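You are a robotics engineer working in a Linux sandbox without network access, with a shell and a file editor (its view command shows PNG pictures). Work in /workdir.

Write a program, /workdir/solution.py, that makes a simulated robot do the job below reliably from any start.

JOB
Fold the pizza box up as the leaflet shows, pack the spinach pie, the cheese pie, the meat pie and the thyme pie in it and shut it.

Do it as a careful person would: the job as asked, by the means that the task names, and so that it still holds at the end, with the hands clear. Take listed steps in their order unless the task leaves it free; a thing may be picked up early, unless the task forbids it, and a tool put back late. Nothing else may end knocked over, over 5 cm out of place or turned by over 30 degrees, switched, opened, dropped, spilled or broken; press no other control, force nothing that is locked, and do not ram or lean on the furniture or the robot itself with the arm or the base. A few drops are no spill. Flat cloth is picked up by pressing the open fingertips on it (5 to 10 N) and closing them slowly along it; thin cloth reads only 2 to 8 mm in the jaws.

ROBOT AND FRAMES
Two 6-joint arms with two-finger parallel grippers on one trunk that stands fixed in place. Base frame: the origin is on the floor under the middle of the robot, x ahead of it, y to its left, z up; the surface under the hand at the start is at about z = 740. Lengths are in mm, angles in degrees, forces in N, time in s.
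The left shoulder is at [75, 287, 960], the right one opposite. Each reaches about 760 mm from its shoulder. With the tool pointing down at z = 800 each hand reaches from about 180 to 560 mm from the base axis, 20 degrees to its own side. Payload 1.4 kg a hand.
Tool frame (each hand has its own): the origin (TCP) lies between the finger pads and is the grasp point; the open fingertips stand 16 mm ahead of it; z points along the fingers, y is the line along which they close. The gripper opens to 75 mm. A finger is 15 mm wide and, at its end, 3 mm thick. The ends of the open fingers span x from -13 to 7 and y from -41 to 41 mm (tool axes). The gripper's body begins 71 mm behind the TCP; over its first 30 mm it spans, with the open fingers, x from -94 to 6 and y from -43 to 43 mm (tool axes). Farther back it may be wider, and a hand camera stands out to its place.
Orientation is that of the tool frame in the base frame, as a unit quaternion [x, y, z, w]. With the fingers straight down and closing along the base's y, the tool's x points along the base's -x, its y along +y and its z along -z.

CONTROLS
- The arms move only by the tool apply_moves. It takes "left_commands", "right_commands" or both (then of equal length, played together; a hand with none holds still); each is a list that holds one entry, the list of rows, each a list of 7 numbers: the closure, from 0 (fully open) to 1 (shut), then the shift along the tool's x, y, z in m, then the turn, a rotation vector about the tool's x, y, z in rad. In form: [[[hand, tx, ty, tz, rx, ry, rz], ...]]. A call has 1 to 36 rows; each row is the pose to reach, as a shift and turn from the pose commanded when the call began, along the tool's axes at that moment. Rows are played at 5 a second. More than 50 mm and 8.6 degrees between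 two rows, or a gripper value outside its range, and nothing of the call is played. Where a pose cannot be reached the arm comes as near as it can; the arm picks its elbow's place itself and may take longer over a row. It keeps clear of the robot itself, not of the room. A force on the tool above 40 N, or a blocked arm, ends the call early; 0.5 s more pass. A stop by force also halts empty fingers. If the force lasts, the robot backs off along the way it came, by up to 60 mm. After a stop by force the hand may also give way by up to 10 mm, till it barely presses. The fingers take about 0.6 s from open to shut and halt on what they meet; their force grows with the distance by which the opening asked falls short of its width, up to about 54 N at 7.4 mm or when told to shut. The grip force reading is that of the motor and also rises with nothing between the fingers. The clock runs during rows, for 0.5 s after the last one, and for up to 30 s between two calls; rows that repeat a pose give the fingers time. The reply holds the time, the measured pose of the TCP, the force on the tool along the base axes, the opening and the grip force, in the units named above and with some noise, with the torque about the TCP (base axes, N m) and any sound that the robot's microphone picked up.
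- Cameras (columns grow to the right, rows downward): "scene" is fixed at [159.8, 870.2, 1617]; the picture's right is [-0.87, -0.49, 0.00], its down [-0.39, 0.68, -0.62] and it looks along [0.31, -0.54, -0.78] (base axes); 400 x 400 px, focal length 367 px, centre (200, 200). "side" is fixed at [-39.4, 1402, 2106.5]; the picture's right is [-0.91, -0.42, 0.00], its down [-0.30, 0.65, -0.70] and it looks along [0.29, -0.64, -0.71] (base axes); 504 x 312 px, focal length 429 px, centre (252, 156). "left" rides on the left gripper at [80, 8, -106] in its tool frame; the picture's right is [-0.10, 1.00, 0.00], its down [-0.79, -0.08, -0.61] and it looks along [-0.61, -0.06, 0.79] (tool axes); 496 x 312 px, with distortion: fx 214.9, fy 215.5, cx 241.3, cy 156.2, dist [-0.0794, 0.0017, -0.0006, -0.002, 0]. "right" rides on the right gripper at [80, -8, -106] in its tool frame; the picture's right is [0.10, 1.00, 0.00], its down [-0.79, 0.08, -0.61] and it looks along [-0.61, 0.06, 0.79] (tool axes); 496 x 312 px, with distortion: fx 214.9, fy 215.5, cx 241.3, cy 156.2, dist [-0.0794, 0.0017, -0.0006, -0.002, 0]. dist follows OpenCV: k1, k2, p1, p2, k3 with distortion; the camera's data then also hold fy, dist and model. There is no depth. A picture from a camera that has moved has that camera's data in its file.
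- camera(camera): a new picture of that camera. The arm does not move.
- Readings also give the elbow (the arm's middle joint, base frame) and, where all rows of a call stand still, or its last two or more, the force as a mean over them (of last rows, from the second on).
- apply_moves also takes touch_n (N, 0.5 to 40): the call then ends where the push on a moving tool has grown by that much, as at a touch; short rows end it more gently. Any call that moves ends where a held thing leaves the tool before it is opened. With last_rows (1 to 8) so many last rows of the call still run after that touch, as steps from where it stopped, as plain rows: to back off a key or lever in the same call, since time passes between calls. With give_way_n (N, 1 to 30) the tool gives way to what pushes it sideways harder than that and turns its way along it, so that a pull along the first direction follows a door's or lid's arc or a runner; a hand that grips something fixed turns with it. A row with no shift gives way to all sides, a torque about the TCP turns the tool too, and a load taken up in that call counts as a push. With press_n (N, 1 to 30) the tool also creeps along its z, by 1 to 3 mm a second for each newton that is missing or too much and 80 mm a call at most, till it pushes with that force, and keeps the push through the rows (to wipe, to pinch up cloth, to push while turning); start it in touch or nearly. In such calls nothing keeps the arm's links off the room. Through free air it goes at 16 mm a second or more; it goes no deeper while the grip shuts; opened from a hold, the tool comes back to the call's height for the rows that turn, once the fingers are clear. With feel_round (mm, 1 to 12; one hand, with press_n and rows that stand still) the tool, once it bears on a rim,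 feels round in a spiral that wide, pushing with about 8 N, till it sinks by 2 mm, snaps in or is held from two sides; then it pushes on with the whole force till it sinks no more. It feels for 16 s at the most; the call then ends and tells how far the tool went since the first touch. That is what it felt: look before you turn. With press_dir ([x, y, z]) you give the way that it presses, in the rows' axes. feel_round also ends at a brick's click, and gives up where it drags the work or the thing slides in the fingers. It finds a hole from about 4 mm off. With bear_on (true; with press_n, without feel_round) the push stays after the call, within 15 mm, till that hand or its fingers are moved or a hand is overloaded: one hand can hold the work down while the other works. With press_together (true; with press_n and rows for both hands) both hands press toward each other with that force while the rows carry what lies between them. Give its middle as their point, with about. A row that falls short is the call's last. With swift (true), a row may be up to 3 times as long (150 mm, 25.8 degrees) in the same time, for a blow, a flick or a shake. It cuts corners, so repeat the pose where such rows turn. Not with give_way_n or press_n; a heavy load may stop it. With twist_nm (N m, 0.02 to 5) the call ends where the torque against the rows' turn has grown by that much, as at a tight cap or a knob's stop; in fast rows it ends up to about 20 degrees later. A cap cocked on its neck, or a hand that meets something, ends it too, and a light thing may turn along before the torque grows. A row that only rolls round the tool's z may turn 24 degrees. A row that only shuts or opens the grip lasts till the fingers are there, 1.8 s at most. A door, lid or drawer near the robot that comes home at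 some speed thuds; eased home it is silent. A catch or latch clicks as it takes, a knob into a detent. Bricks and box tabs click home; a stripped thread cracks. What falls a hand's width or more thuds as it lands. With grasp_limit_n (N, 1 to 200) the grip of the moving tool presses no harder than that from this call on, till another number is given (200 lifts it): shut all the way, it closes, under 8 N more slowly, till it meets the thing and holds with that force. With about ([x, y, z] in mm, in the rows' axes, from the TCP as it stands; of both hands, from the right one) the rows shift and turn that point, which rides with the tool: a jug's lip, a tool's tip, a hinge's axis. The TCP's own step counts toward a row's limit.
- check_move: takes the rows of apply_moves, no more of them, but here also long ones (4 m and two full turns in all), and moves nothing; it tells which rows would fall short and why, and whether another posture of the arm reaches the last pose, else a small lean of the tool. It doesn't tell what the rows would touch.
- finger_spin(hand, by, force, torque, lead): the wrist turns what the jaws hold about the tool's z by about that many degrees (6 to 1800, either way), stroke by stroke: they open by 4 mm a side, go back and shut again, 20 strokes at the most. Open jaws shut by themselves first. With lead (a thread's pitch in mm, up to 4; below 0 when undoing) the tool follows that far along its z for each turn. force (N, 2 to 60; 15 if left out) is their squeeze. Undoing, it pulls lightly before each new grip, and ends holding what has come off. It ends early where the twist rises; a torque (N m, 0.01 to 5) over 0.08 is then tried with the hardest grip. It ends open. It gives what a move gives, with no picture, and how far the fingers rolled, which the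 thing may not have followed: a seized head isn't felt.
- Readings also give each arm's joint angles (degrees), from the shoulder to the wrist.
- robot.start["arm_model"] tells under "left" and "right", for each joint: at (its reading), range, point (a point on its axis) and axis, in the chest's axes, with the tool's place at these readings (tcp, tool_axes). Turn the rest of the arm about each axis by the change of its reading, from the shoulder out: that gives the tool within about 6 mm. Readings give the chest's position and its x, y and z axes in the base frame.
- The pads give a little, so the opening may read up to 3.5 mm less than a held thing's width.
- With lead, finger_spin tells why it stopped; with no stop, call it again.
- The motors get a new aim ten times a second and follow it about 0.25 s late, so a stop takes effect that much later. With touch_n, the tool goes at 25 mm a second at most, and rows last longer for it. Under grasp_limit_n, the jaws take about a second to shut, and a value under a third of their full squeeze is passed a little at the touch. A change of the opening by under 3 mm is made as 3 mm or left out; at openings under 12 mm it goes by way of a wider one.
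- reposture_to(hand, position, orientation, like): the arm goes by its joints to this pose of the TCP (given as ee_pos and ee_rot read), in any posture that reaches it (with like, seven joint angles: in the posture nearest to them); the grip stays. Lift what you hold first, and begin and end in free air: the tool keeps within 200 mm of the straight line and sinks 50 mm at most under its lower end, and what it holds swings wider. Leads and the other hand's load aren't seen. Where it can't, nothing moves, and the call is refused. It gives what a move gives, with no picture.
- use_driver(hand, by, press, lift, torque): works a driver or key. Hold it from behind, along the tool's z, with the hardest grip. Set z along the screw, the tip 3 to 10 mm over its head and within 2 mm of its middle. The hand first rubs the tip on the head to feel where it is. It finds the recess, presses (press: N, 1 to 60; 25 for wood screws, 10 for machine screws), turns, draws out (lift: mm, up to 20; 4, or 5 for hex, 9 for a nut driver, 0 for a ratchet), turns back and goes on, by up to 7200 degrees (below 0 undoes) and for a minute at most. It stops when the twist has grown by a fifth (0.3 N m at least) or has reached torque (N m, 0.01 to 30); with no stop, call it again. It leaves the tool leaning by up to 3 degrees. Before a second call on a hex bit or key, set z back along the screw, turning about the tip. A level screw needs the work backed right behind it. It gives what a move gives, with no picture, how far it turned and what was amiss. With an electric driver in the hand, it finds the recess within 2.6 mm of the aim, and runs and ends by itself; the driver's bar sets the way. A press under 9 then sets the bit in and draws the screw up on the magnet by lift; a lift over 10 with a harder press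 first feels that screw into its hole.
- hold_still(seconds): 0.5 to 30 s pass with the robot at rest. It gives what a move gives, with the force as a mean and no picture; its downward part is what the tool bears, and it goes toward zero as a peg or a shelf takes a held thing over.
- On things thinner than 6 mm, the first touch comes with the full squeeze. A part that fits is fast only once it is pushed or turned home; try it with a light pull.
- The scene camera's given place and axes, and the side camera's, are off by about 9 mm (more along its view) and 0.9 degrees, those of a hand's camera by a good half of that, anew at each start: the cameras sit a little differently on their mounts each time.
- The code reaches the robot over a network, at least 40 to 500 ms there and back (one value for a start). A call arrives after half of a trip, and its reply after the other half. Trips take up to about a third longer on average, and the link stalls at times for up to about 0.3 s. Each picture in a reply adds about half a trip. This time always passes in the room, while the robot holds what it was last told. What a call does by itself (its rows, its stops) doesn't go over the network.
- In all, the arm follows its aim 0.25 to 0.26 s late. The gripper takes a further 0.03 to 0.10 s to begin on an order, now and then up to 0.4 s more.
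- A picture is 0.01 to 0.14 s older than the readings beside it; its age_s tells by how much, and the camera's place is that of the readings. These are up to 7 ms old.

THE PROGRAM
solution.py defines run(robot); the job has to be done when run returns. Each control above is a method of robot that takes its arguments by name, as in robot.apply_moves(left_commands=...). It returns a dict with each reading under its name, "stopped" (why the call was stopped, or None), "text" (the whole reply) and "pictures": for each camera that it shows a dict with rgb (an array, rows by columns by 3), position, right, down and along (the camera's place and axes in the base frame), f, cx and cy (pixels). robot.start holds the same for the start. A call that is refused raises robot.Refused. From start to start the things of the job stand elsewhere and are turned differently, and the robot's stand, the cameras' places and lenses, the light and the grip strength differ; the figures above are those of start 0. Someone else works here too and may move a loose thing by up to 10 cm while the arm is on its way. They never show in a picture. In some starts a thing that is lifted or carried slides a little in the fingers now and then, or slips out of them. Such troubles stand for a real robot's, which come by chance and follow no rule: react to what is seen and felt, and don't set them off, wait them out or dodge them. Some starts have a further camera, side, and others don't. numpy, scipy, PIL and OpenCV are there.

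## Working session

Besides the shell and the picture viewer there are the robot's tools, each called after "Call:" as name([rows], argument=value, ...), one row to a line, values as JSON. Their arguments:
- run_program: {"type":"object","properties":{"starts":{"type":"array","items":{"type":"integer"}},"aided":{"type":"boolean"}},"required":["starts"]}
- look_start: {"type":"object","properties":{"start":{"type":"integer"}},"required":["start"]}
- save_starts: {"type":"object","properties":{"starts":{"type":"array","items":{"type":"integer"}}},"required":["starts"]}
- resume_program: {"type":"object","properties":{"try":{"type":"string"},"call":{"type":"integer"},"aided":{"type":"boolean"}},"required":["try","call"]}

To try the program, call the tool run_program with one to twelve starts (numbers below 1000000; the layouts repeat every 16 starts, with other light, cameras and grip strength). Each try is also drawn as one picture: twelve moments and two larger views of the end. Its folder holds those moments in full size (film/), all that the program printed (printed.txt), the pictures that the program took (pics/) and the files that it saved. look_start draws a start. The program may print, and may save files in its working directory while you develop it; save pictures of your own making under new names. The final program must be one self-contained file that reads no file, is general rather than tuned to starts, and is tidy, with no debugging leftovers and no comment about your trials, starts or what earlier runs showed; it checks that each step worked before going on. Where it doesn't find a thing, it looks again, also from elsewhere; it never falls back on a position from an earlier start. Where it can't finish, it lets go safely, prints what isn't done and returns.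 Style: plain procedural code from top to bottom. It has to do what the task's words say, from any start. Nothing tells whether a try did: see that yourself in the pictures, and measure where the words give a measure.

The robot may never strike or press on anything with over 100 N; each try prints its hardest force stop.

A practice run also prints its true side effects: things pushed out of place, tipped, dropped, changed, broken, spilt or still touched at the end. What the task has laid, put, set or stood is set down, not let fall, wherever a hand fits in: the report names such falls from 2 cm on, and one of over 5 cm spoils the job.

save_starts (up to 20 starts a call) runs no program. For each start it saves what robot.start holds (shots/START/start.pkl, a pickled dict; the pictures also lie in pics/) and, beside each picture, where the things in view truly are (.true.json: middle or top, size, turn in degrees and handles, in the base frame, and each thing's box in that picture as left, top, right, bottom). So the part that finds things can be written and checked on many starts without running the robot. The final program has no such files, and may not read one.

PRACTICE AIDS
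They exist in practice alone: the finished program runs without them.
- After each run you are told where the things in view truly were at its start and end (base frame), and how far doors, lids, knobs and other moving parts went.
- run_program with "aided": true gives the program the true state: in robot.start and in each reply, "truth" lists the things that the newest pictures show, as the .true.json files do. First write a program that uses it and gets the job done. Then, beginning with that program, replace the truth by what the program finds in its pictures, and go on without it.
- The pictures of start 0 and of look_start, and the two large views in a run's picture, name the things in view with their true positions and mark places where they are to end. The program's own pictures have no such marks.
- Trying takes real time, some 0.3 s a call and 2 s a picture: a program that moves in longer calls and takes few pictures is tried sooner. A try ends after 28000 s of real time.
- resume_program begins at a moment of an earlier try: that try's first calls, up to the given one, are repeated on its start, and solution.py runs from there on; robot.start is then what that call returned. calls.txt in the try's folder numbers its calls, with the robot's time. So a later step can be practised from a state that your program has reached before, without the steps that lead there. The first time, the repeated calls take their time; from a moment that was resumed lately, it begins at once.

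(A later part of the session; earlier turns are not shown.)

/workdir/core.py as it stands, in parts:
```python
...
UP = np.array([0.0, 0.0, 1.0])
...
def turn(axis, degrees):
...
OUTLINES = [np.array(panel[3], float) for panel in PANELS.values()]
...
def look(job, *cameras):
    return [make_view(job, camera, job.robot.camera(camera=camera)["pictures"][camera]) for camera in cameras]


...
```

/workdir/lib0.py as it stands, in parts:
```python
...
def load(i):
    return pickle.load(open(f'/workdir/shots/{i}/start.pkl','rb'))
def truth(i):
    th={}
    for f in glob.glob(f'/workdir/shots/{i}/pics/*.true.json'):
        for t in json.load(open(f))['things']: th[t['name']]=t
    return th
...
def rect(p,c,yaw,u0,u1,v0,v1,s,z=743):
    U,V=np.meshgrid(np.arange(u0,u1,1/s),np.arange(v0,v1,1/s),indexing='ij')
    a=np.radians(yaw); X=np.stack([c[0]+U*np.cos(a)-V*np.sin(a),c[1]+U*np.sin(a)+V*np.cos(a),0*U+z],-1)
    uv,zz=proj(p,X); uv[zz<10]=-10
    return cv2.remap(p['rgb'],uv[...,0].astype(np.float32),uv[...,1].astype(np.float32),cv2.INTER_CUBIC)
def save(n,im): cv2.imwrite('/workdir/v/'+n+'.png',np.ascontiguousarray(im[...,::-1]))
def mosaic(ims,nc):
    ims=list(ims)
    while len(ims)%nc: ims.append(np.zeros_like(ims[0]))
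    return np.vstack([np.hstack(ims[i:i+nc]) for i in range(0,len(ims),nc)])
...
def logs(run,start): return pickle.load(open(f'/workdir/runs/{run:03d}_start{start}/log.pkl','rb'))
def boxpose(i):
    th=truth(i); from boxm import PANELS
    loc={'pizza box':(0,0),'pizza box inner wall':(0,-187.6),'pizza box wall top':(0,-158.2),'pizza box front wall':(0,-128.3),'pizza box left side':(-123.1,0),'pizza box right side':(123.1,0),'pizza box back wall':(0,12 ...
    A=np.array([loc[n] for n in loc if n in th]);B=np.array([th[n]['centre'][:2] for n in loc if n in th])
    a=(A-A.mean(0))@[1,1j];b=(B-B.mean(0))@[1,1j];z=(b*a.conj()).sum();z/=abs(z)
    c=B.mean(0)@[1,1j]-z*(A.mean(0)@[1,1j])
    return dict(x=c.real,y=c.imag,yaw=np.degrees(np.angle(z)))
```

Call:
run_program(starts=[10,15], aided=true)

```text
start 10: the program ran to its end; ended at 960 s after 810 calls; force stops 0; side effects: none; picture: runs/026_start10/film.png
truly, at the start (base frame, mm): pizza box middle [417.0, 198.0, 741.0], turned 7.0 degrees; spinach pie middle [574.0, -129.0, 754.0], turned -25.0 degrees; pizza box inside top [416.0, 199.0, 743.0], turned 7.0 degrees; cheese pie middle [683.0, -93.0, 753.0], turned 147.0 degrees; meat pie middle [640.0, -171.0, 753.0], turned -34.0 degrees; thyme pie middle [615.0, -55.0, 753.0], turned -21.0 degrees; pizza box left side middle [294.0, 183.0, 741.0], turned to 0.0 degrees (shut 90.0, open 0.0); pizza box left front ear middle [310.0, 56.0, 741.0], turned to -0.0 degrees (shut 90.0, open 0.0); pizza box front wall middle [432.0, 70.0, 741.0], turned to -0.0 degrees (shut 90.0, open 0.0); pizza box wall top middle [436.0, 41.0, 741.0], turned to -0.0 degrees (shut 90.0, open 0.0); pizza box left back ear middle [279.0, 309.0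, 741.0], turned to 0.0 degrees (shut 90.0, open 0.0); pizza box back wall middle [401.0, 325.0, 741.0], turned to -0.0 degrees (shut 90.0, open 0.0); pizza box inner wall middle [439.0, 12.0, 741.0], turned to 0.0 degrees (shut 90.0, open 0.0); pizza box right side middle [539.0, 213.0, 741.0], turned to 0.0 degrees (shut 90.0, open 0.0); red tin middle [460.0, -680.0, 760.0], turned -96.0 degrees; pizza box right front ear middle [554.0, 86.0, 741.0], turned to -0.0 degrees (shut 90.0, open 0.0)
truly, at the end (base frame, mm): pizza box middle [393.0, 177.0, 741.0], turned 19.0 degrees; spinach pie middle [574.0, -129.0, 754.0], turned -25.0 degrees; pizza box inside top [392.0, 179.0, 743.0], turned 19.0 degrees; cheese pie middle [683.0, -93.0, 753.0], turned 147.0 degrees; meat pie middle [640.0, -171.0, 753.0], turned -34.0 degrees; thyme pie middle [615.0, -55.0, 753.0], turned -21.0 degrees; pizza box lid middle [309.0, 414.0, 741.0], turned to 0.0 degrees (shut 90.0, open 0.0); pizza box lid flap middle [277.0, 506.0, 764.0], turned to 86.8 degrees (shut 90.0, open 0.0); pizza box left lid wing middle [218.0, 386.0, 762.0], turned to 81.3 degrees (shut 90.0, open 0.0); pizza box right lid wing middle [403.0, 451.0, 761.0], turned to 66.9 degrees (shut 90.0, open 0.0); pizza box back wall middle [350.0, 298.0, 741.0], turned to -0.0 degrees (shut 90.0, open 0.0); pizza box right back ear middle [445.0, 331.0, 768.0], turned to -0.2 degrees (shut 90.0, open 0.0); pizza box left back ear middle [254.0, 263.0, 767.0], turned to -0.1 degrees (shut 90.0, open 0.0); red tin middle [460.0, -680.0, 760.0], turned -96.0 degrees; pizza box right side middle [487.0, 210.0, 768.0], turned to 81.3 degrees (shut 90.0, open 0.0); pizza box left side middle [296.0, 143.0, 767.0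], turned to 77.1 degrees (shut 90.0, open 0.0)
truly, parts that move: pizza box left side turns from 90 (shut) to 0 (open) degrees: 0 at the start, 0 to 133.4 on the way, 77.1 at the end; pizza box left front ear turns from 90 (shut) to 0 (open) degrees: -0 at the start, -0 to -0 on the way, -0 at the end; pizza box front wall turns from 90 (shut) to 0 (open) degrees: -0 at the start, -0 to 0.4 on the way, 0.1 at the end; pizza box wall top turns from 90 (shut) to 0 (open) degrees: -0 at the start, -0.1 to -0 on the way, -0.1 at the end; pizza box left back ear turns from 90 (shut) to 0 (open) degrees: 0 at the start, -0.1 to 0.1 on the way, -0.1 at the end; pizza box back wall turns from 90 (shut) to 0 (open) degrees: -0 at the start, -0.2 to 0.3 on the way, -0 at the end; pizza box inner wall turns from 90 (shut) to 0 (open) degrees: 0 at the start, 0 to 0 on the way, -0 at the end; pizza box right side turns from 90 (shut) to 0 (open) degrees: 0 at the start, 0 to 137.9 on the way, 81.3 at the end
28.4 inset 50 tilt 33/32 ui -48 op 27.4/3 F 1,21 x-0.06 true 137 -> est 83 true 80
  #272 fs crease 150 last 28.7 inset 50 tilt 33/32 ui -49 op 28.0/3 F 2,22 x-0.04 true 136 -> est 83 true 81
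  #301 fs crease 150 last 28.6 inset 50 tilt 33/32 ui -50 op 27.8/3 F 1,22 x-0.03 true 138 -> est 85 true 82
  #328 fs crease 150 last 28.7 inset 50 tilt 33/32 ui -49 op 27.4/3 F 2,21 x-0.05 true 138 -> est 85 true 82
== kept 340 
  #359 nw pinch tilt 38/38 ui -2 op 41.6/17 F -4,18 x0.13 true 41 -> est 14 true 19
  #390 nw pinch tilt 37/38 ui -2 op 38.8/16 F -4,17 x0.11 true 61 -> est 26 true 32
  #419 nw stand tilt 29/30 ui -15 op 2.0/58 F 2,1 x0.00 true 118 -> est 58 true 66
  #444 nw crease 150 last 27.6 inset 48 tilt 34/32 ui -39 op 25.8/0 F 2,15 x0.02 true 139 -> est 93 true 82
== kept 456 
  #475 fw pinch tilt 19/17 ui -9 op 41.6/17 F 1,22 x-0.06 true 24 -> est 11 true 10
  #508 fw pinch tilt 45/45 ui -5 op 40.2/16 F -7,15 x-0.03 true 60 -> est 33 true 30
  #537 fw stand tilt 30/30 ui -11 op 2.0/58 F -1,4 x0.00 true 120 -> est 69 true 68
   #562 stopped in row 36 (left hand): the arm was blocked (hand on something outside); the commanded pose is now the measured one []
  #562 fw crease 150 last 28.9 inset 51 tilt 38/32 ui -34 op 27.2/1 F 3,17 x-0.06 true 100 -> est 80 true 77
   #589 stopped in row 36 (left hand): the arm was blocked (hand on something outside); the commanded pose is now the measured one []
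  #589 fw crease 150 last 28.7 inset 50 tilt 36/32 ui -36 op 26.8/0 F 6,12 x-0.17 true 105 -> est 81 true 80
   #616 stopped in row 36 (left hand): the arm was blocked (hand on something outside); the commanded pose is now the measured one []
  #616 fw crease 150 last 28.9 inset 51 tilt 36/32 ui -38 op 27.4/1 F 6,11 x-0.16 true 105 -> est 83 true 82
   #643 stopped in row 36 (left hand): the arm was blocked (hand on something outside); the commanded pose is now the measured one []
  #643 fw crease 150 last 28.9 inset 51 tilt 35/32 ui -40 op 27.8/0 F 5,12 x-0.20 true 106 -> est 85 true 83
== kept 655 
  #676 flap pinch tilt 19/17 ui -2 op 41.6/16 F 5,21 x-0.03 true 24 -> est 8 true 10
  #709 flap pinch tilt 29/30 ui -1 op 40.8/17 F 0,21 x-0.08 true 44 -> est 17 true 20
  #742 flap pinch tilt 29/30 ui -1 op 38.0/16 F -0,20 x-0.08 true 57 -> est 25 true 29
  #771 flap stand tilt 30/30 ui -12 op 2.0/58 F 1,2 x0.00 true 120 -> est 67 true 68
  #798 flap crease 150 last 29.1 inset 51 tilt 30/32 ui -51 op 27.2/0 F 7,20 x-0.15 true 148 -> est 87 true 87
== kept 810

start 15: the program ran to its end; ended at 474 s after 435 calls; force stops 1, the hardest at 40 N; side effects: none; picture: runs/026_start15/film.png
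truly, at the start (base frame, mm): pizza box middle [445.0, 303.0, 741.0], turned 9.0 degrees; spinach pie middle [423.0, -107.0, 754.0], turned -16.0 degrees; pizza box inside top [444.0, 304.0, 743.0], turned 9.0 degrees; cheese pie middle [525.0, -54.0, 753.0], turned 156.0 degrees; meat pie middle [495.0, -139.0, 753.0], turned -25.0 degrees; thyme pie middle [452.0, -28.0, 753.0], turned -12.0 degrees; pizza box left side middle [323.0, 283.0, 741.0], turned to 0.0 degrees (shut 90.0, open 0.0); pizza box left front ear middle [344.0, 157.0, 741.0], turned to -0.0 degrees (shut 90.0, open 0.0); pizza box front wall middle [465.0, 176.0, 741.0], turned to -0.0 degrees (shut 90.0, open 0.0); pizza box left back ear middle [303.0, 409.0, 741.0], turned to 0.0 degrees (shut 90.0, open 0.0); pizza box wall top middle [470.0, 146.0, 741.0], turned to -0.0 degrees (shut 90.0, open 0.0); pizza box inner wall middle [475.0, 117.0, 741.0], turned to 0.0 degrees (shut 90.0, open 0.0); pizza box back wall middle [424.0, 429.0, 741.0], turned to -0.0 degrees (shut 90.0, open 0.0); pizza box right side middle [566.0, 322.0, 741.0], turned to 0.0 degrees (shut 90.0, open 0.0); pizza box right front ear middle [587.0, 196.0, 741.0], turned to -0.0 degrees (shut 90.0, open 0.0); pizza box left lid wing middle [292.0, 536.0, 741.0], turned to 0.0 degrees (shut 90.0, open 0.0)
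truly, at the end (base frame, mm): pizza box middle [459.0, 301.0, 742.0], turned 9.0 degrees; spinach pie middle [423.0, -107.0, 754.0], turned -16.0 degrees; pizza box inside top [459.0, 302.0, 743.0], turned 9.0 degrees; cheese pie middle [525.0, -54.0, 753.0], turned 156.0 degrees; meat pie middle [495.0, -139.0, 753.0], turned -25.0 degrees; thyme pie middle [452.0, -28.0, 753.0], turned -12.0 degrees; pizza box lid middle [421.0, 549.0, 741.0], turned to 0.0 degrees (shut 90.0, open 0.0); pizza box left lid wing middle [321.0, 537.0, 761.0], turned to 66.5 degrees (shut 90.0, open 0.0); pizza box lid flap middle [406.0, 645.0, 764.0], turned to 88.5 degrees (shut 90.0, open 0.0); pizza box right lid wing middle [532.0, 570.0, 742.0], turned to 0.6 degrees (shut 90.0, open 0.0); pizza box back wall middle [440.0, 427.0, 742.0], turned to -0.0 degrees (shut 90.0, open 0.0); pizza box left back ear middle [340.0, 411.0, 768.0], turned to -0.8 degrees (shut 90.0, open 0.0); pizza box right back ear middle [561.0, 446.0, 742.0], turned to 0.1 degrees (shut 90.0, open 0.0); pizza box left side middle [360.0, 285.0, 768.0], turned to 80.4 degrees (shut 90.0, open 0.0); pizza box right side middle [581.0, 320.0, 742.0], turned to 0.5 degrees (shut 90.0, open 0.0); box leaflet middle [766.0, 370.0, 873.0], turned -100.0 degrees
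truly, parts that move: pizza box left side turns from 90 (shut) to 0 (open) degrees: 0 at the start, 0 to 136.3 on the way, 80.4 at the end; pizza box left front ear turns from 90 (shut) to 0 (open) degrees: -0 at the start, -3.6 to -0 on the way, -0.9 at the end; pizza box front wall turns from 90 (shut) to 0 (open) degrees: -0 at the start, -0 to 0.4 on the way, 0.4 at the end; pizza box left back ear turns from 90 (shut) to 0 (open) degrees: 0 at the start, -3.6 to 0.1 on the way, -0.8 at the end; pizza box wall top turns from 90 (shut) to 0 (open) degrees: -0 at the start, -0.1 to -0 on the way, -0.1 at the end; pizza box inner wall turns from 90 (shut) to 0 (open) degrees: 0 at the start, 0 to 0 on the way, -0 at the end; pizza box back wall turns from 90 (shut) to 0 (open) degrees: -0 at the start, -0.1 to 0.1 on the way, -0 at the end; pizza box right side turns from 90 (shut) to 0 (open) degrees: 0 at the start, 0 to 0.6 on the way, 0.5 at the end
   #38 stopped in row 10 (left hand): the force on the tool passed its limit at 40 N (the readings are from after the stop); the commanded pose is now the measured one []
  #38 ns pinch tilt 21/38 ui 2 op 49.0/0 F -1,1 x0.10 true 5 -> est 3 true 5
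  #71 ns pinch tilt 38/38 ui 1 op 49.0/16 F -4,15 x0.02 true 46 -> est 25 true 22
   #98 stopped in row 5 (left hand): the held thing left the tool; the commanded pose is now the measured one []
  #100 ns stand tilt 28/30 ui -25 op 2.2/54 F -0,3 x0.00 true 117 -> est 69 true 66
  #127 ns crease 150 last 28.6 inset 50 tilt 35/32 ui -42 op 27.4/1 F 2,15 x-0.03 true 134 -> est 82 true 78
  #156 ns crease 150 last 28.7 inset 50 tilt 34/32 ui -43 op 27.7/3 F 2,17 x0.07 true 136 -> est 84 true 81
  #185 ns crease 150 last 28.8 inset 50 tilt 34/32 ui -44 op 28.4/4 F 2,16 x0.01 true 136 -> est 84 true 81
  #214 ns crease 150 last 28.7 inset 50 tilt 34/32 ui -43 op 27.7/4 F 1,16 x-0.01 true 136 -> est 84 true 81
== kept 226 
far side no site -0.23474655257017266
== kept 226 
  #247 nw pinch tilt 20/17 ui -1 op 41.8/16 F 1,22 x0.10 true 24 -> est 13 true 11
  #278 nw pinch tilt 30/30 ui -2 op 40.7/16 F -3,20 x0.12 true 45 -> est 22 true 21
  #305 nw stand tilt 29/30 ui -17 op 2.2/54 F 1,1 x0.00 true 119 -> est 69 true 67
near wing no site 68.81477127018572
== kept 315 
far wing no site 0.25393099224302196
== kept 315 
  #334 flap pinch tilt 18/17 ui -10 op 47.9/10 F 4,23 x0.04 true 25 -> est 9 true 10
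  #367 flap pinch tilt 44/45 ui -0 op 40.3/16 F -4,16 x0.05 true 58 -> est 27 true 30
  #396 flap stand tilt 30/30 ui -11 op 2.2/54 F 1,1 x0.00 true 120 -> est 66 true 67
  #423 flap crease 150 last 29.0 inset 51 tilt 29/32 ui -53 op 26.6/0 F 4,23 x0.03 true 151 -> est 90 true 88
== kept 435
```

```bash
cd /workdir; head -30 runs/026_start10/printed.txt
```

```text
  #40 ns pinch tilt 38/38 ui -0 op 49.2/16 F -4,17 x0.22 true 40 -> est 16 true 18
  #71 ns pinch tilt 46/45 ui 5 op 36.4/16 F -7,16 x0.15 true 74 -> est 34 true 39
  #98 ns stand tilt 29/30 ui -15 op 2.0/57 F 1,0 x0.00 true 117 -> est 59 true 66
  #125 ns crease 150 last 25.7 inset 45 tilt 35/32 ui -35 op 24.0/1 F 3,15 x0.02 true 133 -> est 93 true 78
== kept 137 
  #158 fs pinch tilt 17/17 ui -5 op 49.6/17 F 2,24 x-0.00 true 22 -> est 6 true 7
  #189 fs pinch tilt 45/45 ui 1 op 48.4/16 F -4,13 x-0.04 true 55 -> est 23 true 25
  #218 fs stand tilt 30/30 ui -16 op 2.0/58 F -1,4 x0.00 true 119 -> est 70 true 67
  #243 fs crease 150 last 28.4 inset 50 tilt 33/32 ui -48 op 27.4/3 F 1,21 x-0.06 true 137 -> est 83 true 80
  #272 fs crease 150 last 28.7 inset 50 tilt 33/32 ui -49 op 28.0/3 F 2,22 x-0.04 true 136 -> est 83 true 81
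  #301 fs crease 150 last 28.6 inset 50 tilt 33/32 ui -50 op 27.8/3 F 1,22 x-0.03 true 138 -> est 85 true 82
  #328 fs crease 150 last 28.7 inset 50 tilt 33/32 ui -49 op 27.4/3 F 2,21 x-0.05 true 138 -> est 85 true 82
== kept 340 
  #359 nw pinch tilt 38/38 ui -2 op 41.6/17 F -4,18 x0.13 true 41 -> est 14 true 19
  #390 nw pinch tilt 37/38 ui -2 op 38.8/16 F -4,17 x0.11 true 61 -> est 26 true 32
  #419 nw stand tilt 29/30 ui -15 op 2.0/58 F 2,1 x0.00 true 118 -> est 58 true 66
  #444 nw crease 150 last 27.6 inset 48 tilt 34/32 ui -39 op 25.8/0 F 2,15 x0.02 true 139 -> est 93 true 82
== kept 456 
  #475 fw pinch tilt 19/17 ui -9 op 41.6/17 F 1,22 x-0.06 true 24 -> est 11 true 10
  #508 fw pinch tilt 45/45 ui -5 op 40.2/16 F -7,15 x-0.03 true 60 -> est 33 true 30
  #537 fw stand tilt 30/30 ui -11 op 2.0/58 F -1,4 x0.00 true 120 -> est 69 true 68
   #562 stopped in row 36 (left hand): the arm was blocked (hand on something outside); the commanded pose is now the measured one []
  #562 fw crease 150 last 28.9 inset 51 tilt 38/32 ui -34 op 27.2/1 F 3,17 x-0.06 true 100 -> est 80 true 77
   #589 stopped in row 36 (left hand): the arm was blocked (hand on something outside); the commanded pose is now the measured one []
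  #589 fw crease 150 last 28.7 inset 50 tilt 36/32 ui -36 op 26.8/0 F 6,12 x-0.17 true 105 -> est 81 true 80
   #616 stopped in row 36 (left hand): the arm was blocked (hand on something outside); the commanded pose is now the measured one []
  #616 fw crease 150 last 28.9 inset 51 tilt 36/32 ui -38 op 27.4/1 F 6,11 x-0.16 true 105 -> est 83 true 82
   #643 stopped in row 36 (left hand): the arm was blocked (hand on something outside); the commanded pose is now the measured one []
  #643 fw crease 150 last 28.9 inset 51 tilt 35/32 ui -40 op 27.8/0 F 5,12 x-0.20 true 106 -> est 85 true 83
== kept 655 
```

View /workdir/runs/026_start10/film.png

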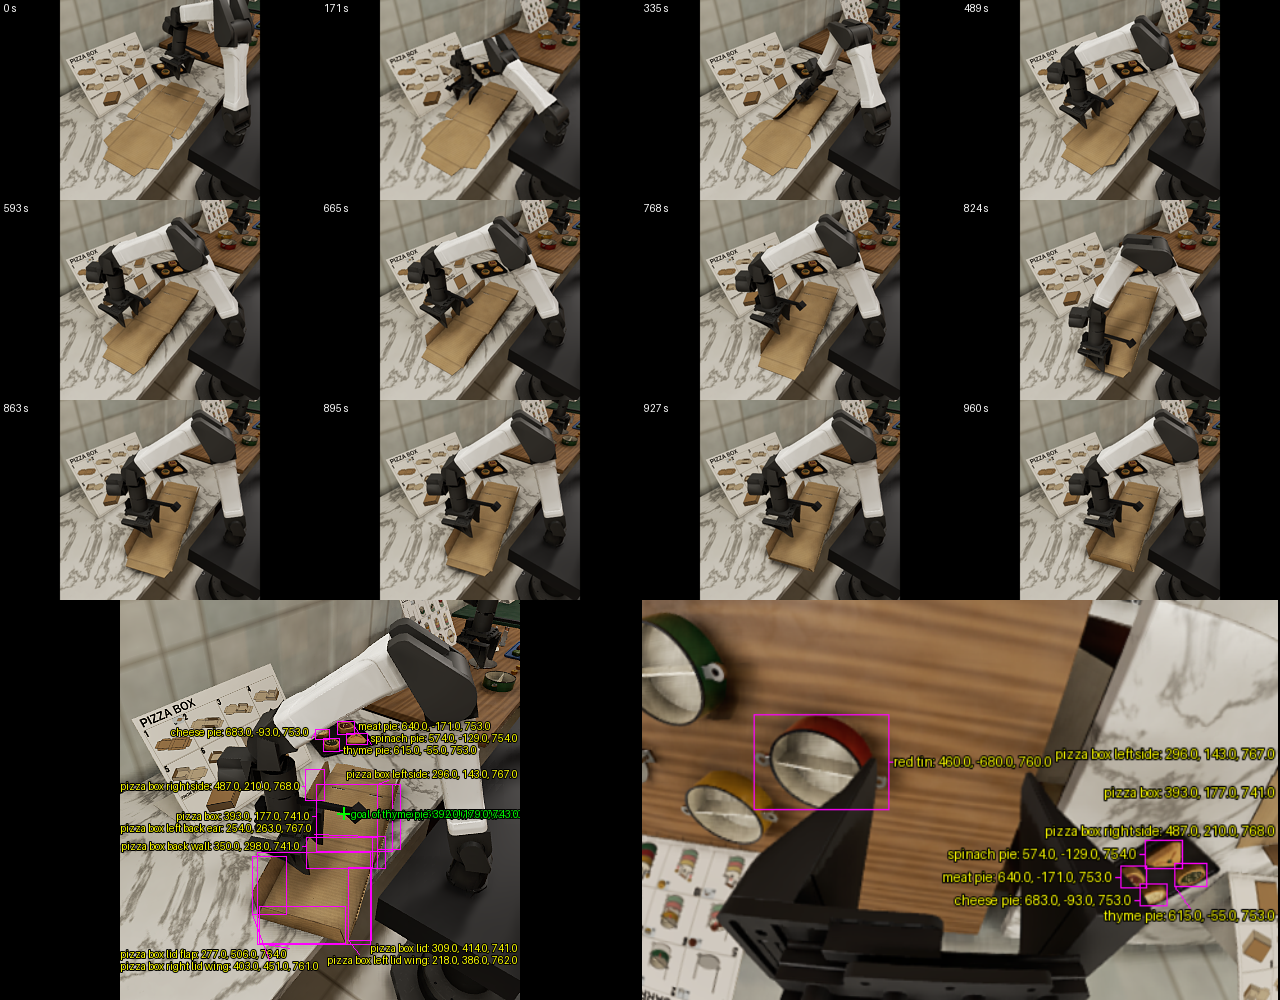

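```bash
cd /workdir; cat lib0.py; cat dry.py; ls shots shots/0 shots/0/pics; python3 - <<'E'
import json,glob
T=json.load(open(glob.glob('shots/6/pics/*scene.true.json')[0]))
print(type(T)); 
for t in (T if isinstance(T,list) else T['things']): 
    if 'pizza box ' not in t['name']: print(t)
E
```

```text
import numpy as np, pickle, json, glob
from scipy.spatial.transform import Rotation as Rot
def load(i):
    return pickle.load(open(f'/workdir/shots/{i}/start.pkl','rb'))
def truth(i):
    th={}
    for f in glob.glob(f'/workdir/shots/{i}/pics/*.true.json'):
        for t in json.load(open(f))['things']: th[t['name']]=t
    return th
def ray(p,u,v):
    return p['along']+p['right']*(u-p['cx'])/p['f']+p['down']*(v-p['cy'])/p['f']
def hit(p,u,v,z):
    d=ray(p,u,v); return p['position']+d*(z-p['position'][2])/d[2]
import cv2
def proj(p,X):
    X=np.asarray(X,float); d=X-p['position']; z=d@p['along']; x=d@p['right']/z; y=d@p['down']/z
    if 'dist' in p:
        k1,k2,p1,p2,k3=p['dist']; r2=np.minimum(x*x+y*y,4); f=1+k1*r2+k2*r2*r2+k3*r2**3
        x,y=x*f+2*p1*x*y+p2*(r2+2*x*x), y*f+p1*(r2+2*y*y)+2*p2*x*y
    return np.stack([p['cx']+p['f']*x,p['cy']+p.get('fy',p['f'])*y],-1),z
def rect(p,c,yaw,u0,u1,v0,v1,s,z=743):
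    U,V=np.meshgrid(np.arange(u0,u1,1/s),np.arange(v0,v1,1/s),indexing='ij')
    a=np.radians(yaw); X=np.stack([c[0]+U*np.cos(a)-V*np.sin(a),c[1]+U*np.sin(a)+V*np.cos(a),0*U+z],-1)
    uv,zz=proj(p,X); uv[zz<10]=-10
    return cv2.remap(p['rgb'],uv[...,0].astype(np.float32),uv[...,1].astype(np.float32),cv2.INTER_CUBIC)
def save(n,im): cv2.imwrite('/workdir/v/'+n+'.png',np.ascontiguousarray(im[...,::-1]))
def mosaic(ims,nc):
    ims=list(ims)
    while len(ims)%nc: ims.append(np.zeros_like(ims[0]))
    return np.vstack([np.hstack(ims[i:i+nc]) for i in range(0,len(ims),nc)])
def log(run): return pickle.load(open(glob.glob(f'/workdir/runs/{run:03d}_*/log.pkl')[0],'rb'))
def logs(run,start): return pickle.load(open(f'/workdir/runs/{run:03d}_start{start}/log.pkl','rb'))
def boxpose(i):
    th=truth(i); from boxm import PANELS
    loc={'pizza box':(0,0),'pizza box inner wall':(0,-187.6),'pizza box wall top':(0,-158.2),'pizza box front wall':(0,-128.3),'pizza box left side':(-123.1,0),'pizza box right side':(123.1,0),'pizza box back wall':(0,128.1),'pizza box left front ear':(-123,-127.6),'pizza box right front ear':(123,-127.6),'pizza box left back ear':(-123,127.5),'pizza box right back ear':(123,127.5)}
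    A=np.array([loc[n] for n in loc if n in th]);B=np.array([th[n]['centre'][:2] for n in loc if n in th])
    a=(A-A.mean(0))@[1,1j];b=(B-B.mean(0))@[1,1j];z=(b*a.conj()).sum();z/=abs(z)
    c=B.mean(0)@[1,1j]-z*(A.mean(0)@[1,1j])
    return dict(x=c.real,y=c.imag,yaw=np.degrees(np.angle(z)))
"""kinematic dry run of solution.py: checks reach and row sizes. usage: dry.py starts..."""
import sys,types,numpy as np,io,contextlib,pickle,traceback,time
import lib0
for st in [int(a) for a in sys.argv[1:] if a!='-v'] or [9]:
    G={}; exec(compile(open('solution.py').read(),'solution.py','exec'),G)
    rows=[0]
    def play(job,hand,steps,**o):
        p0,R0=G['forward'](job.arm[hand],job.aim[hand])[:2]
        for q,g in steps:
            p,R=G['forward'](job.arm[hand],q)[:2]
            assert np.linalg.norm(p-p0)<50 and np.linalg.norm(G['to_vector'](R@R0.T))<8.6,'row too long'
            p0,R0=p,R
        rows[0]+=len(steps)+3
        job.q[hand]=q.copy(); job.aim[hand]=q.copy(); job.grip[hand]=g; job.reading[hand+'_opening']=max(g,2.5); job.told[hand]=(p,R)
    G['play']=play; G['DRY']=True
    _fv=G['fit_views']; G['fit_views']=lambda j,v,**k:_fv(j,v,**k) if v and v[0] else (j.x,j.P,np.ones((15,2))*20)
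    G['look']=lambda *a:[None]; G['learn_mount']=lambda *a:False
    for n in('DEBUG','tell','keep','dump','felt_height'): G[n]=lambda *a,**k:None
    G['truth_of']=lambda *a:20
    class R:
        start=lib0.load(st); Refused=Exception
        start['truth']=list(lib0.truth(st).values())
        hold_still=staticmethod(lambda **k:R.start); check_move=staticmethod(lambda **k:{'text':''})
    out=io.StringIO(); t=time.time()
    try:
        with contextlib.redirect_stdout(out): G['run'](R)
        print(st,'dry ok, seconds',rows[0]/5,'cpu %.0f'%(time.time()-t))
    except Exception as e:
        tb=traceback.extract_tb(e.__traceback__); print(st,'FAILED',repr(e),[(f.name,f.lineno) for f in tb[1:]])
    if '-v' in sys.argv: print(out.getvalue())
shots:
0
1
10
11
12
13
14
15
2
3
4
5
6
7
8
9

shots/0:
pics
start.pkl

shots/0/pics:
000_left.json
000_left.png
000_left.true.json
000_right.json
000_right.png
000_right.true.json
000_scene.json
000_scene.png
000_scene.true.json
000_side.json
000_side.png
000_side.true.json
<class 'dict'>
{'name': 'pizza box', 'centre': [338.0, 367.0, 741.0], 'size': [193.0, 203.0, 3.0], 'yaw': 17.0, 'tilt': 0, 'foot_top_z': [740.0, 743.0], 'box': [108, 171, 204, 239]}
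{'name': 'spinach pie', 'centre': [380.0, -98.0, 754.0], 'size': [67.0, 58.0, 20.0], 'yaw': 47.0, 'tilt': 0, 'foot_top_z': [744.0, 763.0], 'box': [228, 113, 247, 125]}
{'name': 'cheese pie', 'centre': [380.0, 18.0, 753.0], 'size': [52.0, 52.0, 18.0], 'yaw': -141.0, 'tilt': 0, 'foot_top_z': [744.0, 761.0], 'box': [211, 128, 227, 140]}
{'name': 'meat pie', 'centre': [441.0, -48.0, 753.0], 'size': [52.0, 52.0, 18.0], 'yaw': 38.0, 'tilt': 0, 'foot_top_z': [744.0, 762.0], 'box': [208, 113, 224, 125]}
{'name': 'thyme pie', 'centre': [323.0, -35.0, 753.0], 'size': [52.0, 52.0, 18.0], 'yaw': 51.0, 'tilt': 0, 'foot_top_z': [744.0, 761.0], 'box': [235, 127, 251, 139]}
{'name': 'small baking tin', 'centre': [382.0, -42.0, 746.0], 'size': [170.0, 190.0, 12.0], 'yaw': 43.0, 'tilt': 0, 'foot_top_z': [740.0, 752.0], 'box': [202, 110, 253, 146]}
```

```bash
cd /workdir; cat > t.py <<'E'
from lib0 import *
from core import OUTLINES,turn,UP
ims=[]
for i in range(16):
    th=truth(i); b=boxpose(i)
    P=np.vstack(OUTLINES)@turn(UP,b['yaw'])[:2,:2].T+[b['x'],b['y']]
    o={n:(t['centre'][:2],t['yaw'],t['size']) for n,t in th.items() if 'pizza' not in n and 'pie' not in n and t['centre'][1]>-560}
    print(i,'x %.0f..%.0f'%(P[:,0].min(),P[:,0].max()),o)
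    s=load(i); 
    p=s['pictures']['scene']
    im=rect(p,(0,0),0,0,900,-450,900,0.33,740).copy()
    for x in range(100,900,100): cv2.line(im,(0,int(x*.33)),(8,int(x*.33)),(255,0,0),1)
    for x in (400,): cv2.line(im,(0,int(x*.33)),(445,int(x*.33)),(255,0,0),1)
    cv2.putText(im,str(i),(5,20),0,0.7,(255,255,0),2)
    ims.append(im)
save('lay',mosaic(ims,4))
E
python3 t.py
```

```text
0 x 289..591 {}
1 x 272..686 {'small baking tin': ([464.0, -90.0], 92.0, [170.0, 190.0, 12.0])}
2 x 283..678 {}
3 x 305..607 {}
4 x 146..573 {'small baking tin': ([434.0, -278.0], 24.0, [170.0, 190.0, 12.0])}
5 x 123..451 {'small baking tin': ([323.0, -241.0], -143.0, [170.0, 190.0, 12.0])}
6 x 114..520 {'small baking tin': ([382.0, -42.0], 43.0, [170.0, 190.0, 12.0])}
7 x 193..615 {}
8 x 84..525 {}
9 x 208..510 {}
10 x 243..580 {}
11 x 336..647 {}
12 x 245..590 {'small baking tin': ([348.0, -240.0], -167.0, [170.0, 190.0, 12.0])}
13 x 350..662 {'small baking tin': ([427.0, -301.0], -70.0, [170.0, 190.0, 12.0])}
14 x 284..648 {'small baking tin': ([489.0, -302.0], -40.0, [170.0, 190.0, 12.0])}
15 x 259..613 {}
```

View /workdir/v/lay.png

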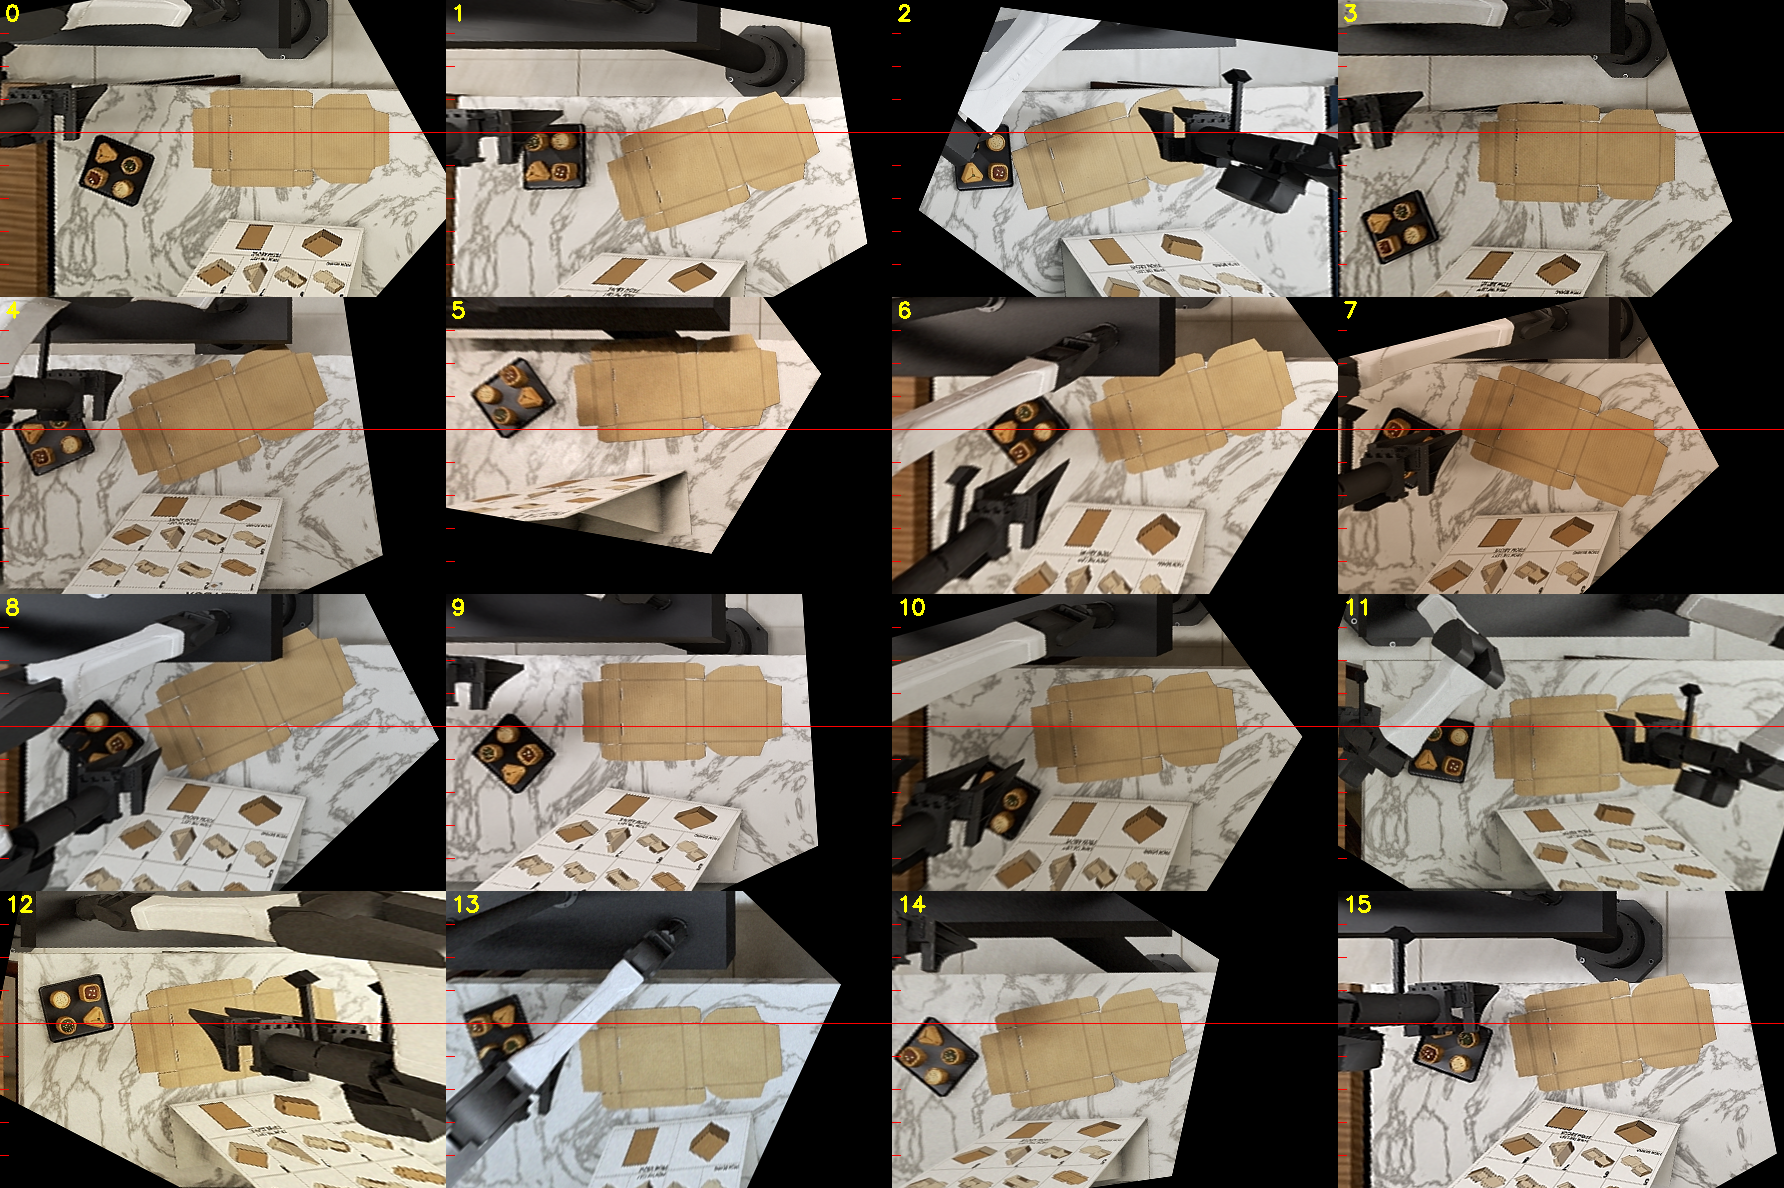

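```bash
cd /workdir
cat > t.py <<'E'
from lib0 import *
L=logs(26,10)
ims=[]
for e in L:
    if e['cam']=='left' and e['n'] in range(100,345) or e['cam']=='left' and e['n']>770: ims.append((e['n'],e['pic']['rgb']))
print([n for n,_ in ims])
sel=[i for i in ims][:3]+ims[7:10]+ims[-3:]
out=[]
for n,im in sel:
    im=im.copy(); cv2.putText(im,str(n),(5,20),0,0.7,(255,255,0),2); out.append(im)
save('a',mosaic(out,3))
E
python3 t.py
```

```text
[106, 111, 135, 140, 168, 173, 199, 204, 226, 231, 253, 258, 282, 287, 311, 316, 338, 343, 779, 784, 808]
```

View /workdir/v/a.png

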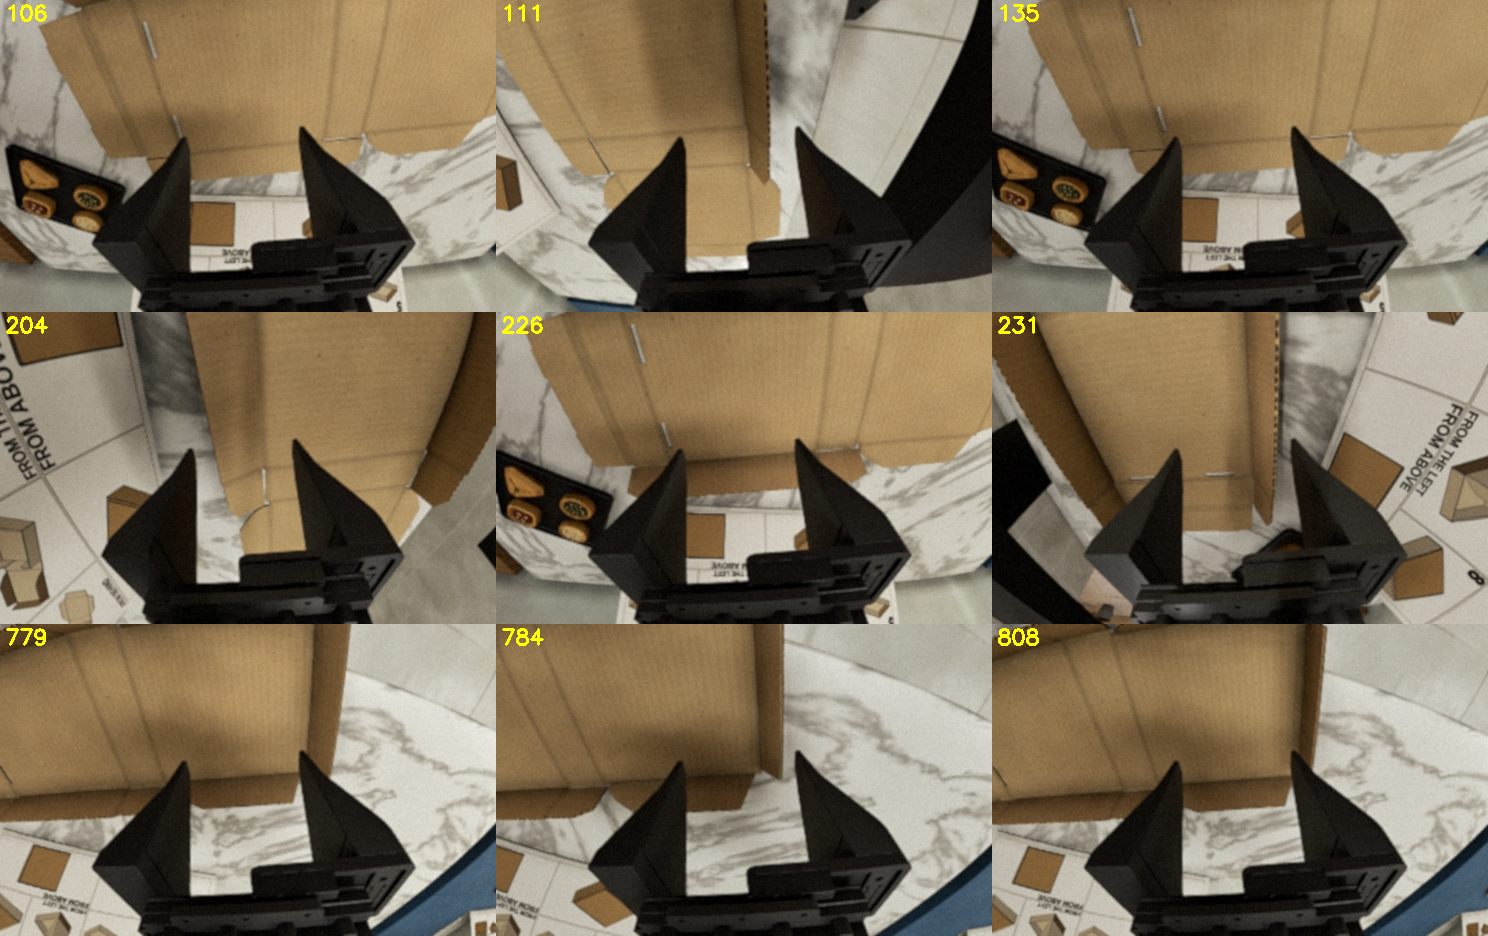

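```bash
cd /workdir; cat mv.py; python3 mv.py 26:10 545 566; python3 mv.py 26:10 228 246;  python3 mv.py 26:10 108 130; python3 mv.py 26:15 25 42; sed -n 555,565p runs/026_start10/calls.txt | cut -c1-300
```

```text
"""mv.py run first last state: prints moves"""
import sys,glob
from core import *
r=sys.argv[1].split(':'); d=glob.glob('runs/%03d_*%s'%(int(r[0]),'start'+r[1] if len(r)>1 else ''))[0]; a,b=int(sys.argv[2]),int(sys.argv[3])
L=pickle.load(open(d+'/log.pkl','rb')); job=SimpleNamespace(**pickle.load(open(glob.glob('runs/*/state_*.pkl')[0] if not glob.glob(d+'/state*') else glob.glob(d+'/state*')[0],'rb')))
job.robot=SimpleNamespace(n=0)
for m in pickle.load(open(d+'/moves.pkl','rb')):
    if a<=m['n']<=b:
        later=[l for l in L if l['n']>m['n']]
        if 'x' in m: job.x=m['x']
        elif later: job.x=later[0]['x']
        h=m['hand']; job.q[h]=m['q']; job.aim[h]=m['aim']; job.reading=m['read']; job.robot.n=m['n']; tell(job,h,h[0]+' '+str(m['stop'] or ''))
#549 l  tips [ 39.5 270.6  89.5] [114.2 271.1  86.5] lag [-1.9  0.9  1.2] [-0.  -0.1  0.4] F [-2.3 -0.5 -0.1] op 74.8 0.1
#552 l  tips [ 42.9 270.9  12.6] [117.6 271.2  10. ] lag [1.4 1.  3.8] [ 0.  -0.4  0.2] F [0.2 0.3 0.1] op 74.8 0.0
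#554 l  tips [ 40.3 270.1   8.4] [115.  270.1   5.2] lag [0.3 1.1 3.1] [ 0.1 -0.4  0.2] F [ 0.2  0.4 -0.4] op 74.8 0.1
#556 l  tips [ 40.1 269.9   7.6] [114.8 269.9   4.3] lag [-1.   1.   1.5] [ 0.2 -0.2  0.2] F [-1.1 -0.3  0.7] op 74.8 0.1
#558 l  tips [ 40.9 269.8   2.1] [115.6 269.8  -1.1] lag [-0.2  0.9  7.1] [ 0.3 -0.4  0.2] F [-1.6 -0.2  3.3] op 74.8 0.1
#560 l  tips [ 34.8 269.8  -1.4] [109.2 270.6  -2.8] lag [53.9 25.3 61.6] [  7.6 -10.2  -1.6] F [ 5.   0.4 21.7] op 74.4 0.1
#562 l stopped in row 36 (left hand): the arm was blocked (hand on something outside); the commanded pose is now the measured one tips [ 58.  274.    8.4] [ 79.6 274.1  25.1] lag [128.5  31.9  83.7] [  9.2 -28.2  -2.5] F [ 2.6 -0.3 16.9] op 27.2 0.9
#565 l  tips [ 46.7 270.9   1.9] [108.7 271.4  42.7] lag [23.4  8.2 20.5] [ 1.7 -5.6 -0.1] F [2.1 0.6 4.3] op 74.2 0.1
#230 l  tips [46.2  1.8 99.3] [120.7   2.7  96.7] lag [-0.   2.3  1.7] [ 0.  -0.5  0.7] F [-2.5  1.1 -0.1] op 74.6 0.0
#233 l  tips [48.   0.5 12.6] [122.5   0.9   9.7] lag [1.  0.7 3.7] [ 0.1 -0.2  0.3] F [ 1.7 -0.7  0.1] op 74.6 0.1
#235 l  tips [47.   0.4  9.5] [121.5   0.4   6.4] lag [0.9 1.1 4.2] [ 0.  -0.2  0.3] F [-0.8  0.3  1.2] op 74.6 0.0
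#237 l  tips [48.1  0.1  2.4] [122.5   0.1  -0.5] lag [1.9 0.8 8.2] [-0.  -0.4  0.3] F [-2.6  0.6  3.8] op 74.4 0.1
#239 l  tips [43.5  0.7 -0.6] [117.7   0.7  -2.1] lag [52.4 -2.5 64.2] [  0.2 -10.6  -1.1] F [ 5.2 -0.6 21.7] op 74.2 0.1
#243 l  tips [48.1  2.  -1.3] [71.2  2.5 13.5] lag [ 98.5 -17.7  74.6] [ -0.8 -22.4   0.9] F [ 1.3  1.7 21.1] op 27.4 3.0
#246 l  tips [51.1 -1.1  3.2] [113.9  -0.4  43.9] lag [20.1 -3.4 21.4] [-0.4 -5.1  0.5] F [-0.2  0.5  3.8] op 74.8 0.0
#110 l  tips [-55.5  58.7  92.3] [-130.3   59.2   89.8] lag [-1.4 -1.1 -1.2] [ 0.1  0.5 -0.4] F [ 1.5 -0.7 -0.4] op 74.8 0.0
#113 l  tips [-50.8  60.3  11. ] [-125.5   60.4    7.5] lag [0.7 0.3 1.8] [ 0.1 -0.3 -0.1] F [0.4 0.5 0.9] op 74.8 0.1
#115 l  tips [-51.6  60.4   7.7] [-126.3   60.5    4.6] lag [0.7 0.8 0.5] [ 0.1 -0.3 -0.1] F [-0.6  0.3 -0.4] op 74.8 0.1
#117 l  tips [-51.9  60.5   7.7] [-126.6   60.6    4.7] lag [ 0.4  1.3 -0.7] [ 0.2 -0.2 -0.2] F [-0.6  0.4 -0.5] op 74.8 0.1
#119 l  tips [-51.   59.8   2.7] [-125.7   59.9   -0.7] lag [1.2 0.7 5. ] [ 0.1 -0.5 -0.2] F [-1.   1.3  4.2] op 74.8 0.0
#121 l  tips [-51.1  63.3   0.9] [-125.5   62.9    0.3] lag [ 22.7 -18.7  22.9] [-5.4 -4.8 -0.9] F [-4.5 -0.4 20. ] op 74.4 0.0
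#125 l  tips [-61.7  63.5   1.2] [-81.4  62.8  14.9] lag [-37.3 -13.1  46.3] [-4.8 10.7 -0. ] F [-2.8 -1.2 15.1] op 24.0 1.2
#128 l  tips [-64.5  61.7   3.2] [-125.7   61.6   46.2] lag [-10.4  -3.2  13.5] [-1.4  3.2  0. ] F [0.9 0.1 4.6] op 74.8 0.1
#130 l  tips [-57.6  61.6   7.8] [-120.1   61.3   49.2] lag [-5.3  1.5  0.4] [-0.   1.5  0.3] F [ 2.  -0.3 -0.5] op 75.0 0.1
#26 l  tips [-89.3  30.5   8.8] [-154.4   30.4    6.3] lag [1.8 0.3 1.2] [-0.2 -0.5  0.3] F [-0.   1.   0.1] op 65.2 0.0
#28 l  tips [-89.3  30.6   1.6] [-154.4   30.5   -0.8] lag [1.8 0.4 5.1] [-0.2 -0.4  0.3] F [-1.   2.1  8.5] op 65.2 0.2
#30 l  tips [-88.5  32.6   2.1] [-153.6   32.1   -0.4] lag [-5.2 -6.5  6.2] [-2.5  1.1 -0.7] F [-3.5  0.7  8.7] op 65.2 0.4
#32 l  tips [-93.5  32.    2.2] [-148.1   31.6   -0.1] lag [-4.6 -7.2  6.1] [-2.3  0.9 -0.6] F [-2.4  0.4  8.4] op 54.7 3.9
#34 l  tips [-94.2  33.3   1.1] [-148.8   32.8   -1. ] lag [ 18.6 -16.2  20.2] [-5.6 -3.6 -0.7] F [-2.8 -0.  20.9] op 54.7 3.7
#36 l  tips [-94.5  33.2   0.8] [-148.8   32.8   -1.2] lag [ 23.8 -18.1  22.6] [-6.2 -4.5 -0.6] F [-3.2 -0.2 24.3] op 54.4 16.0
#38 l stopped in row 10 (left hand): the force on the tool passed its limit at 40 N (the readings are from after the stop); the commanded pose is now the measured one tips [-98.   30.1   3. ] [-143.8   29.7   20.3] lag [  1.3 -12.9  32.7] [ -5.7 -18.1   0.8] F [ 1.1 -0.5  1. ] op 49.0 0.1
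#41 l  tips [-95.5  30.6   1.2] [-154.4   29.9   46.8] lag [-3.5 -3.6 11.1] [-1.2  0.6  0.1] F [-0.7 -0.2  3.9] op 74.5 0.0
555 673.7 s check_move
556 674.8 s apply_moves
557 675.0 s check_move
558 676.3 s apply_moves
559 676.5 s check_move
560 679.0 s apply_moves
561 679.3 s check_move
562 687.7 s apply_moves
563 687.9 s camera
564 688.3 s check_move
565 690.0 s apply_moves
```

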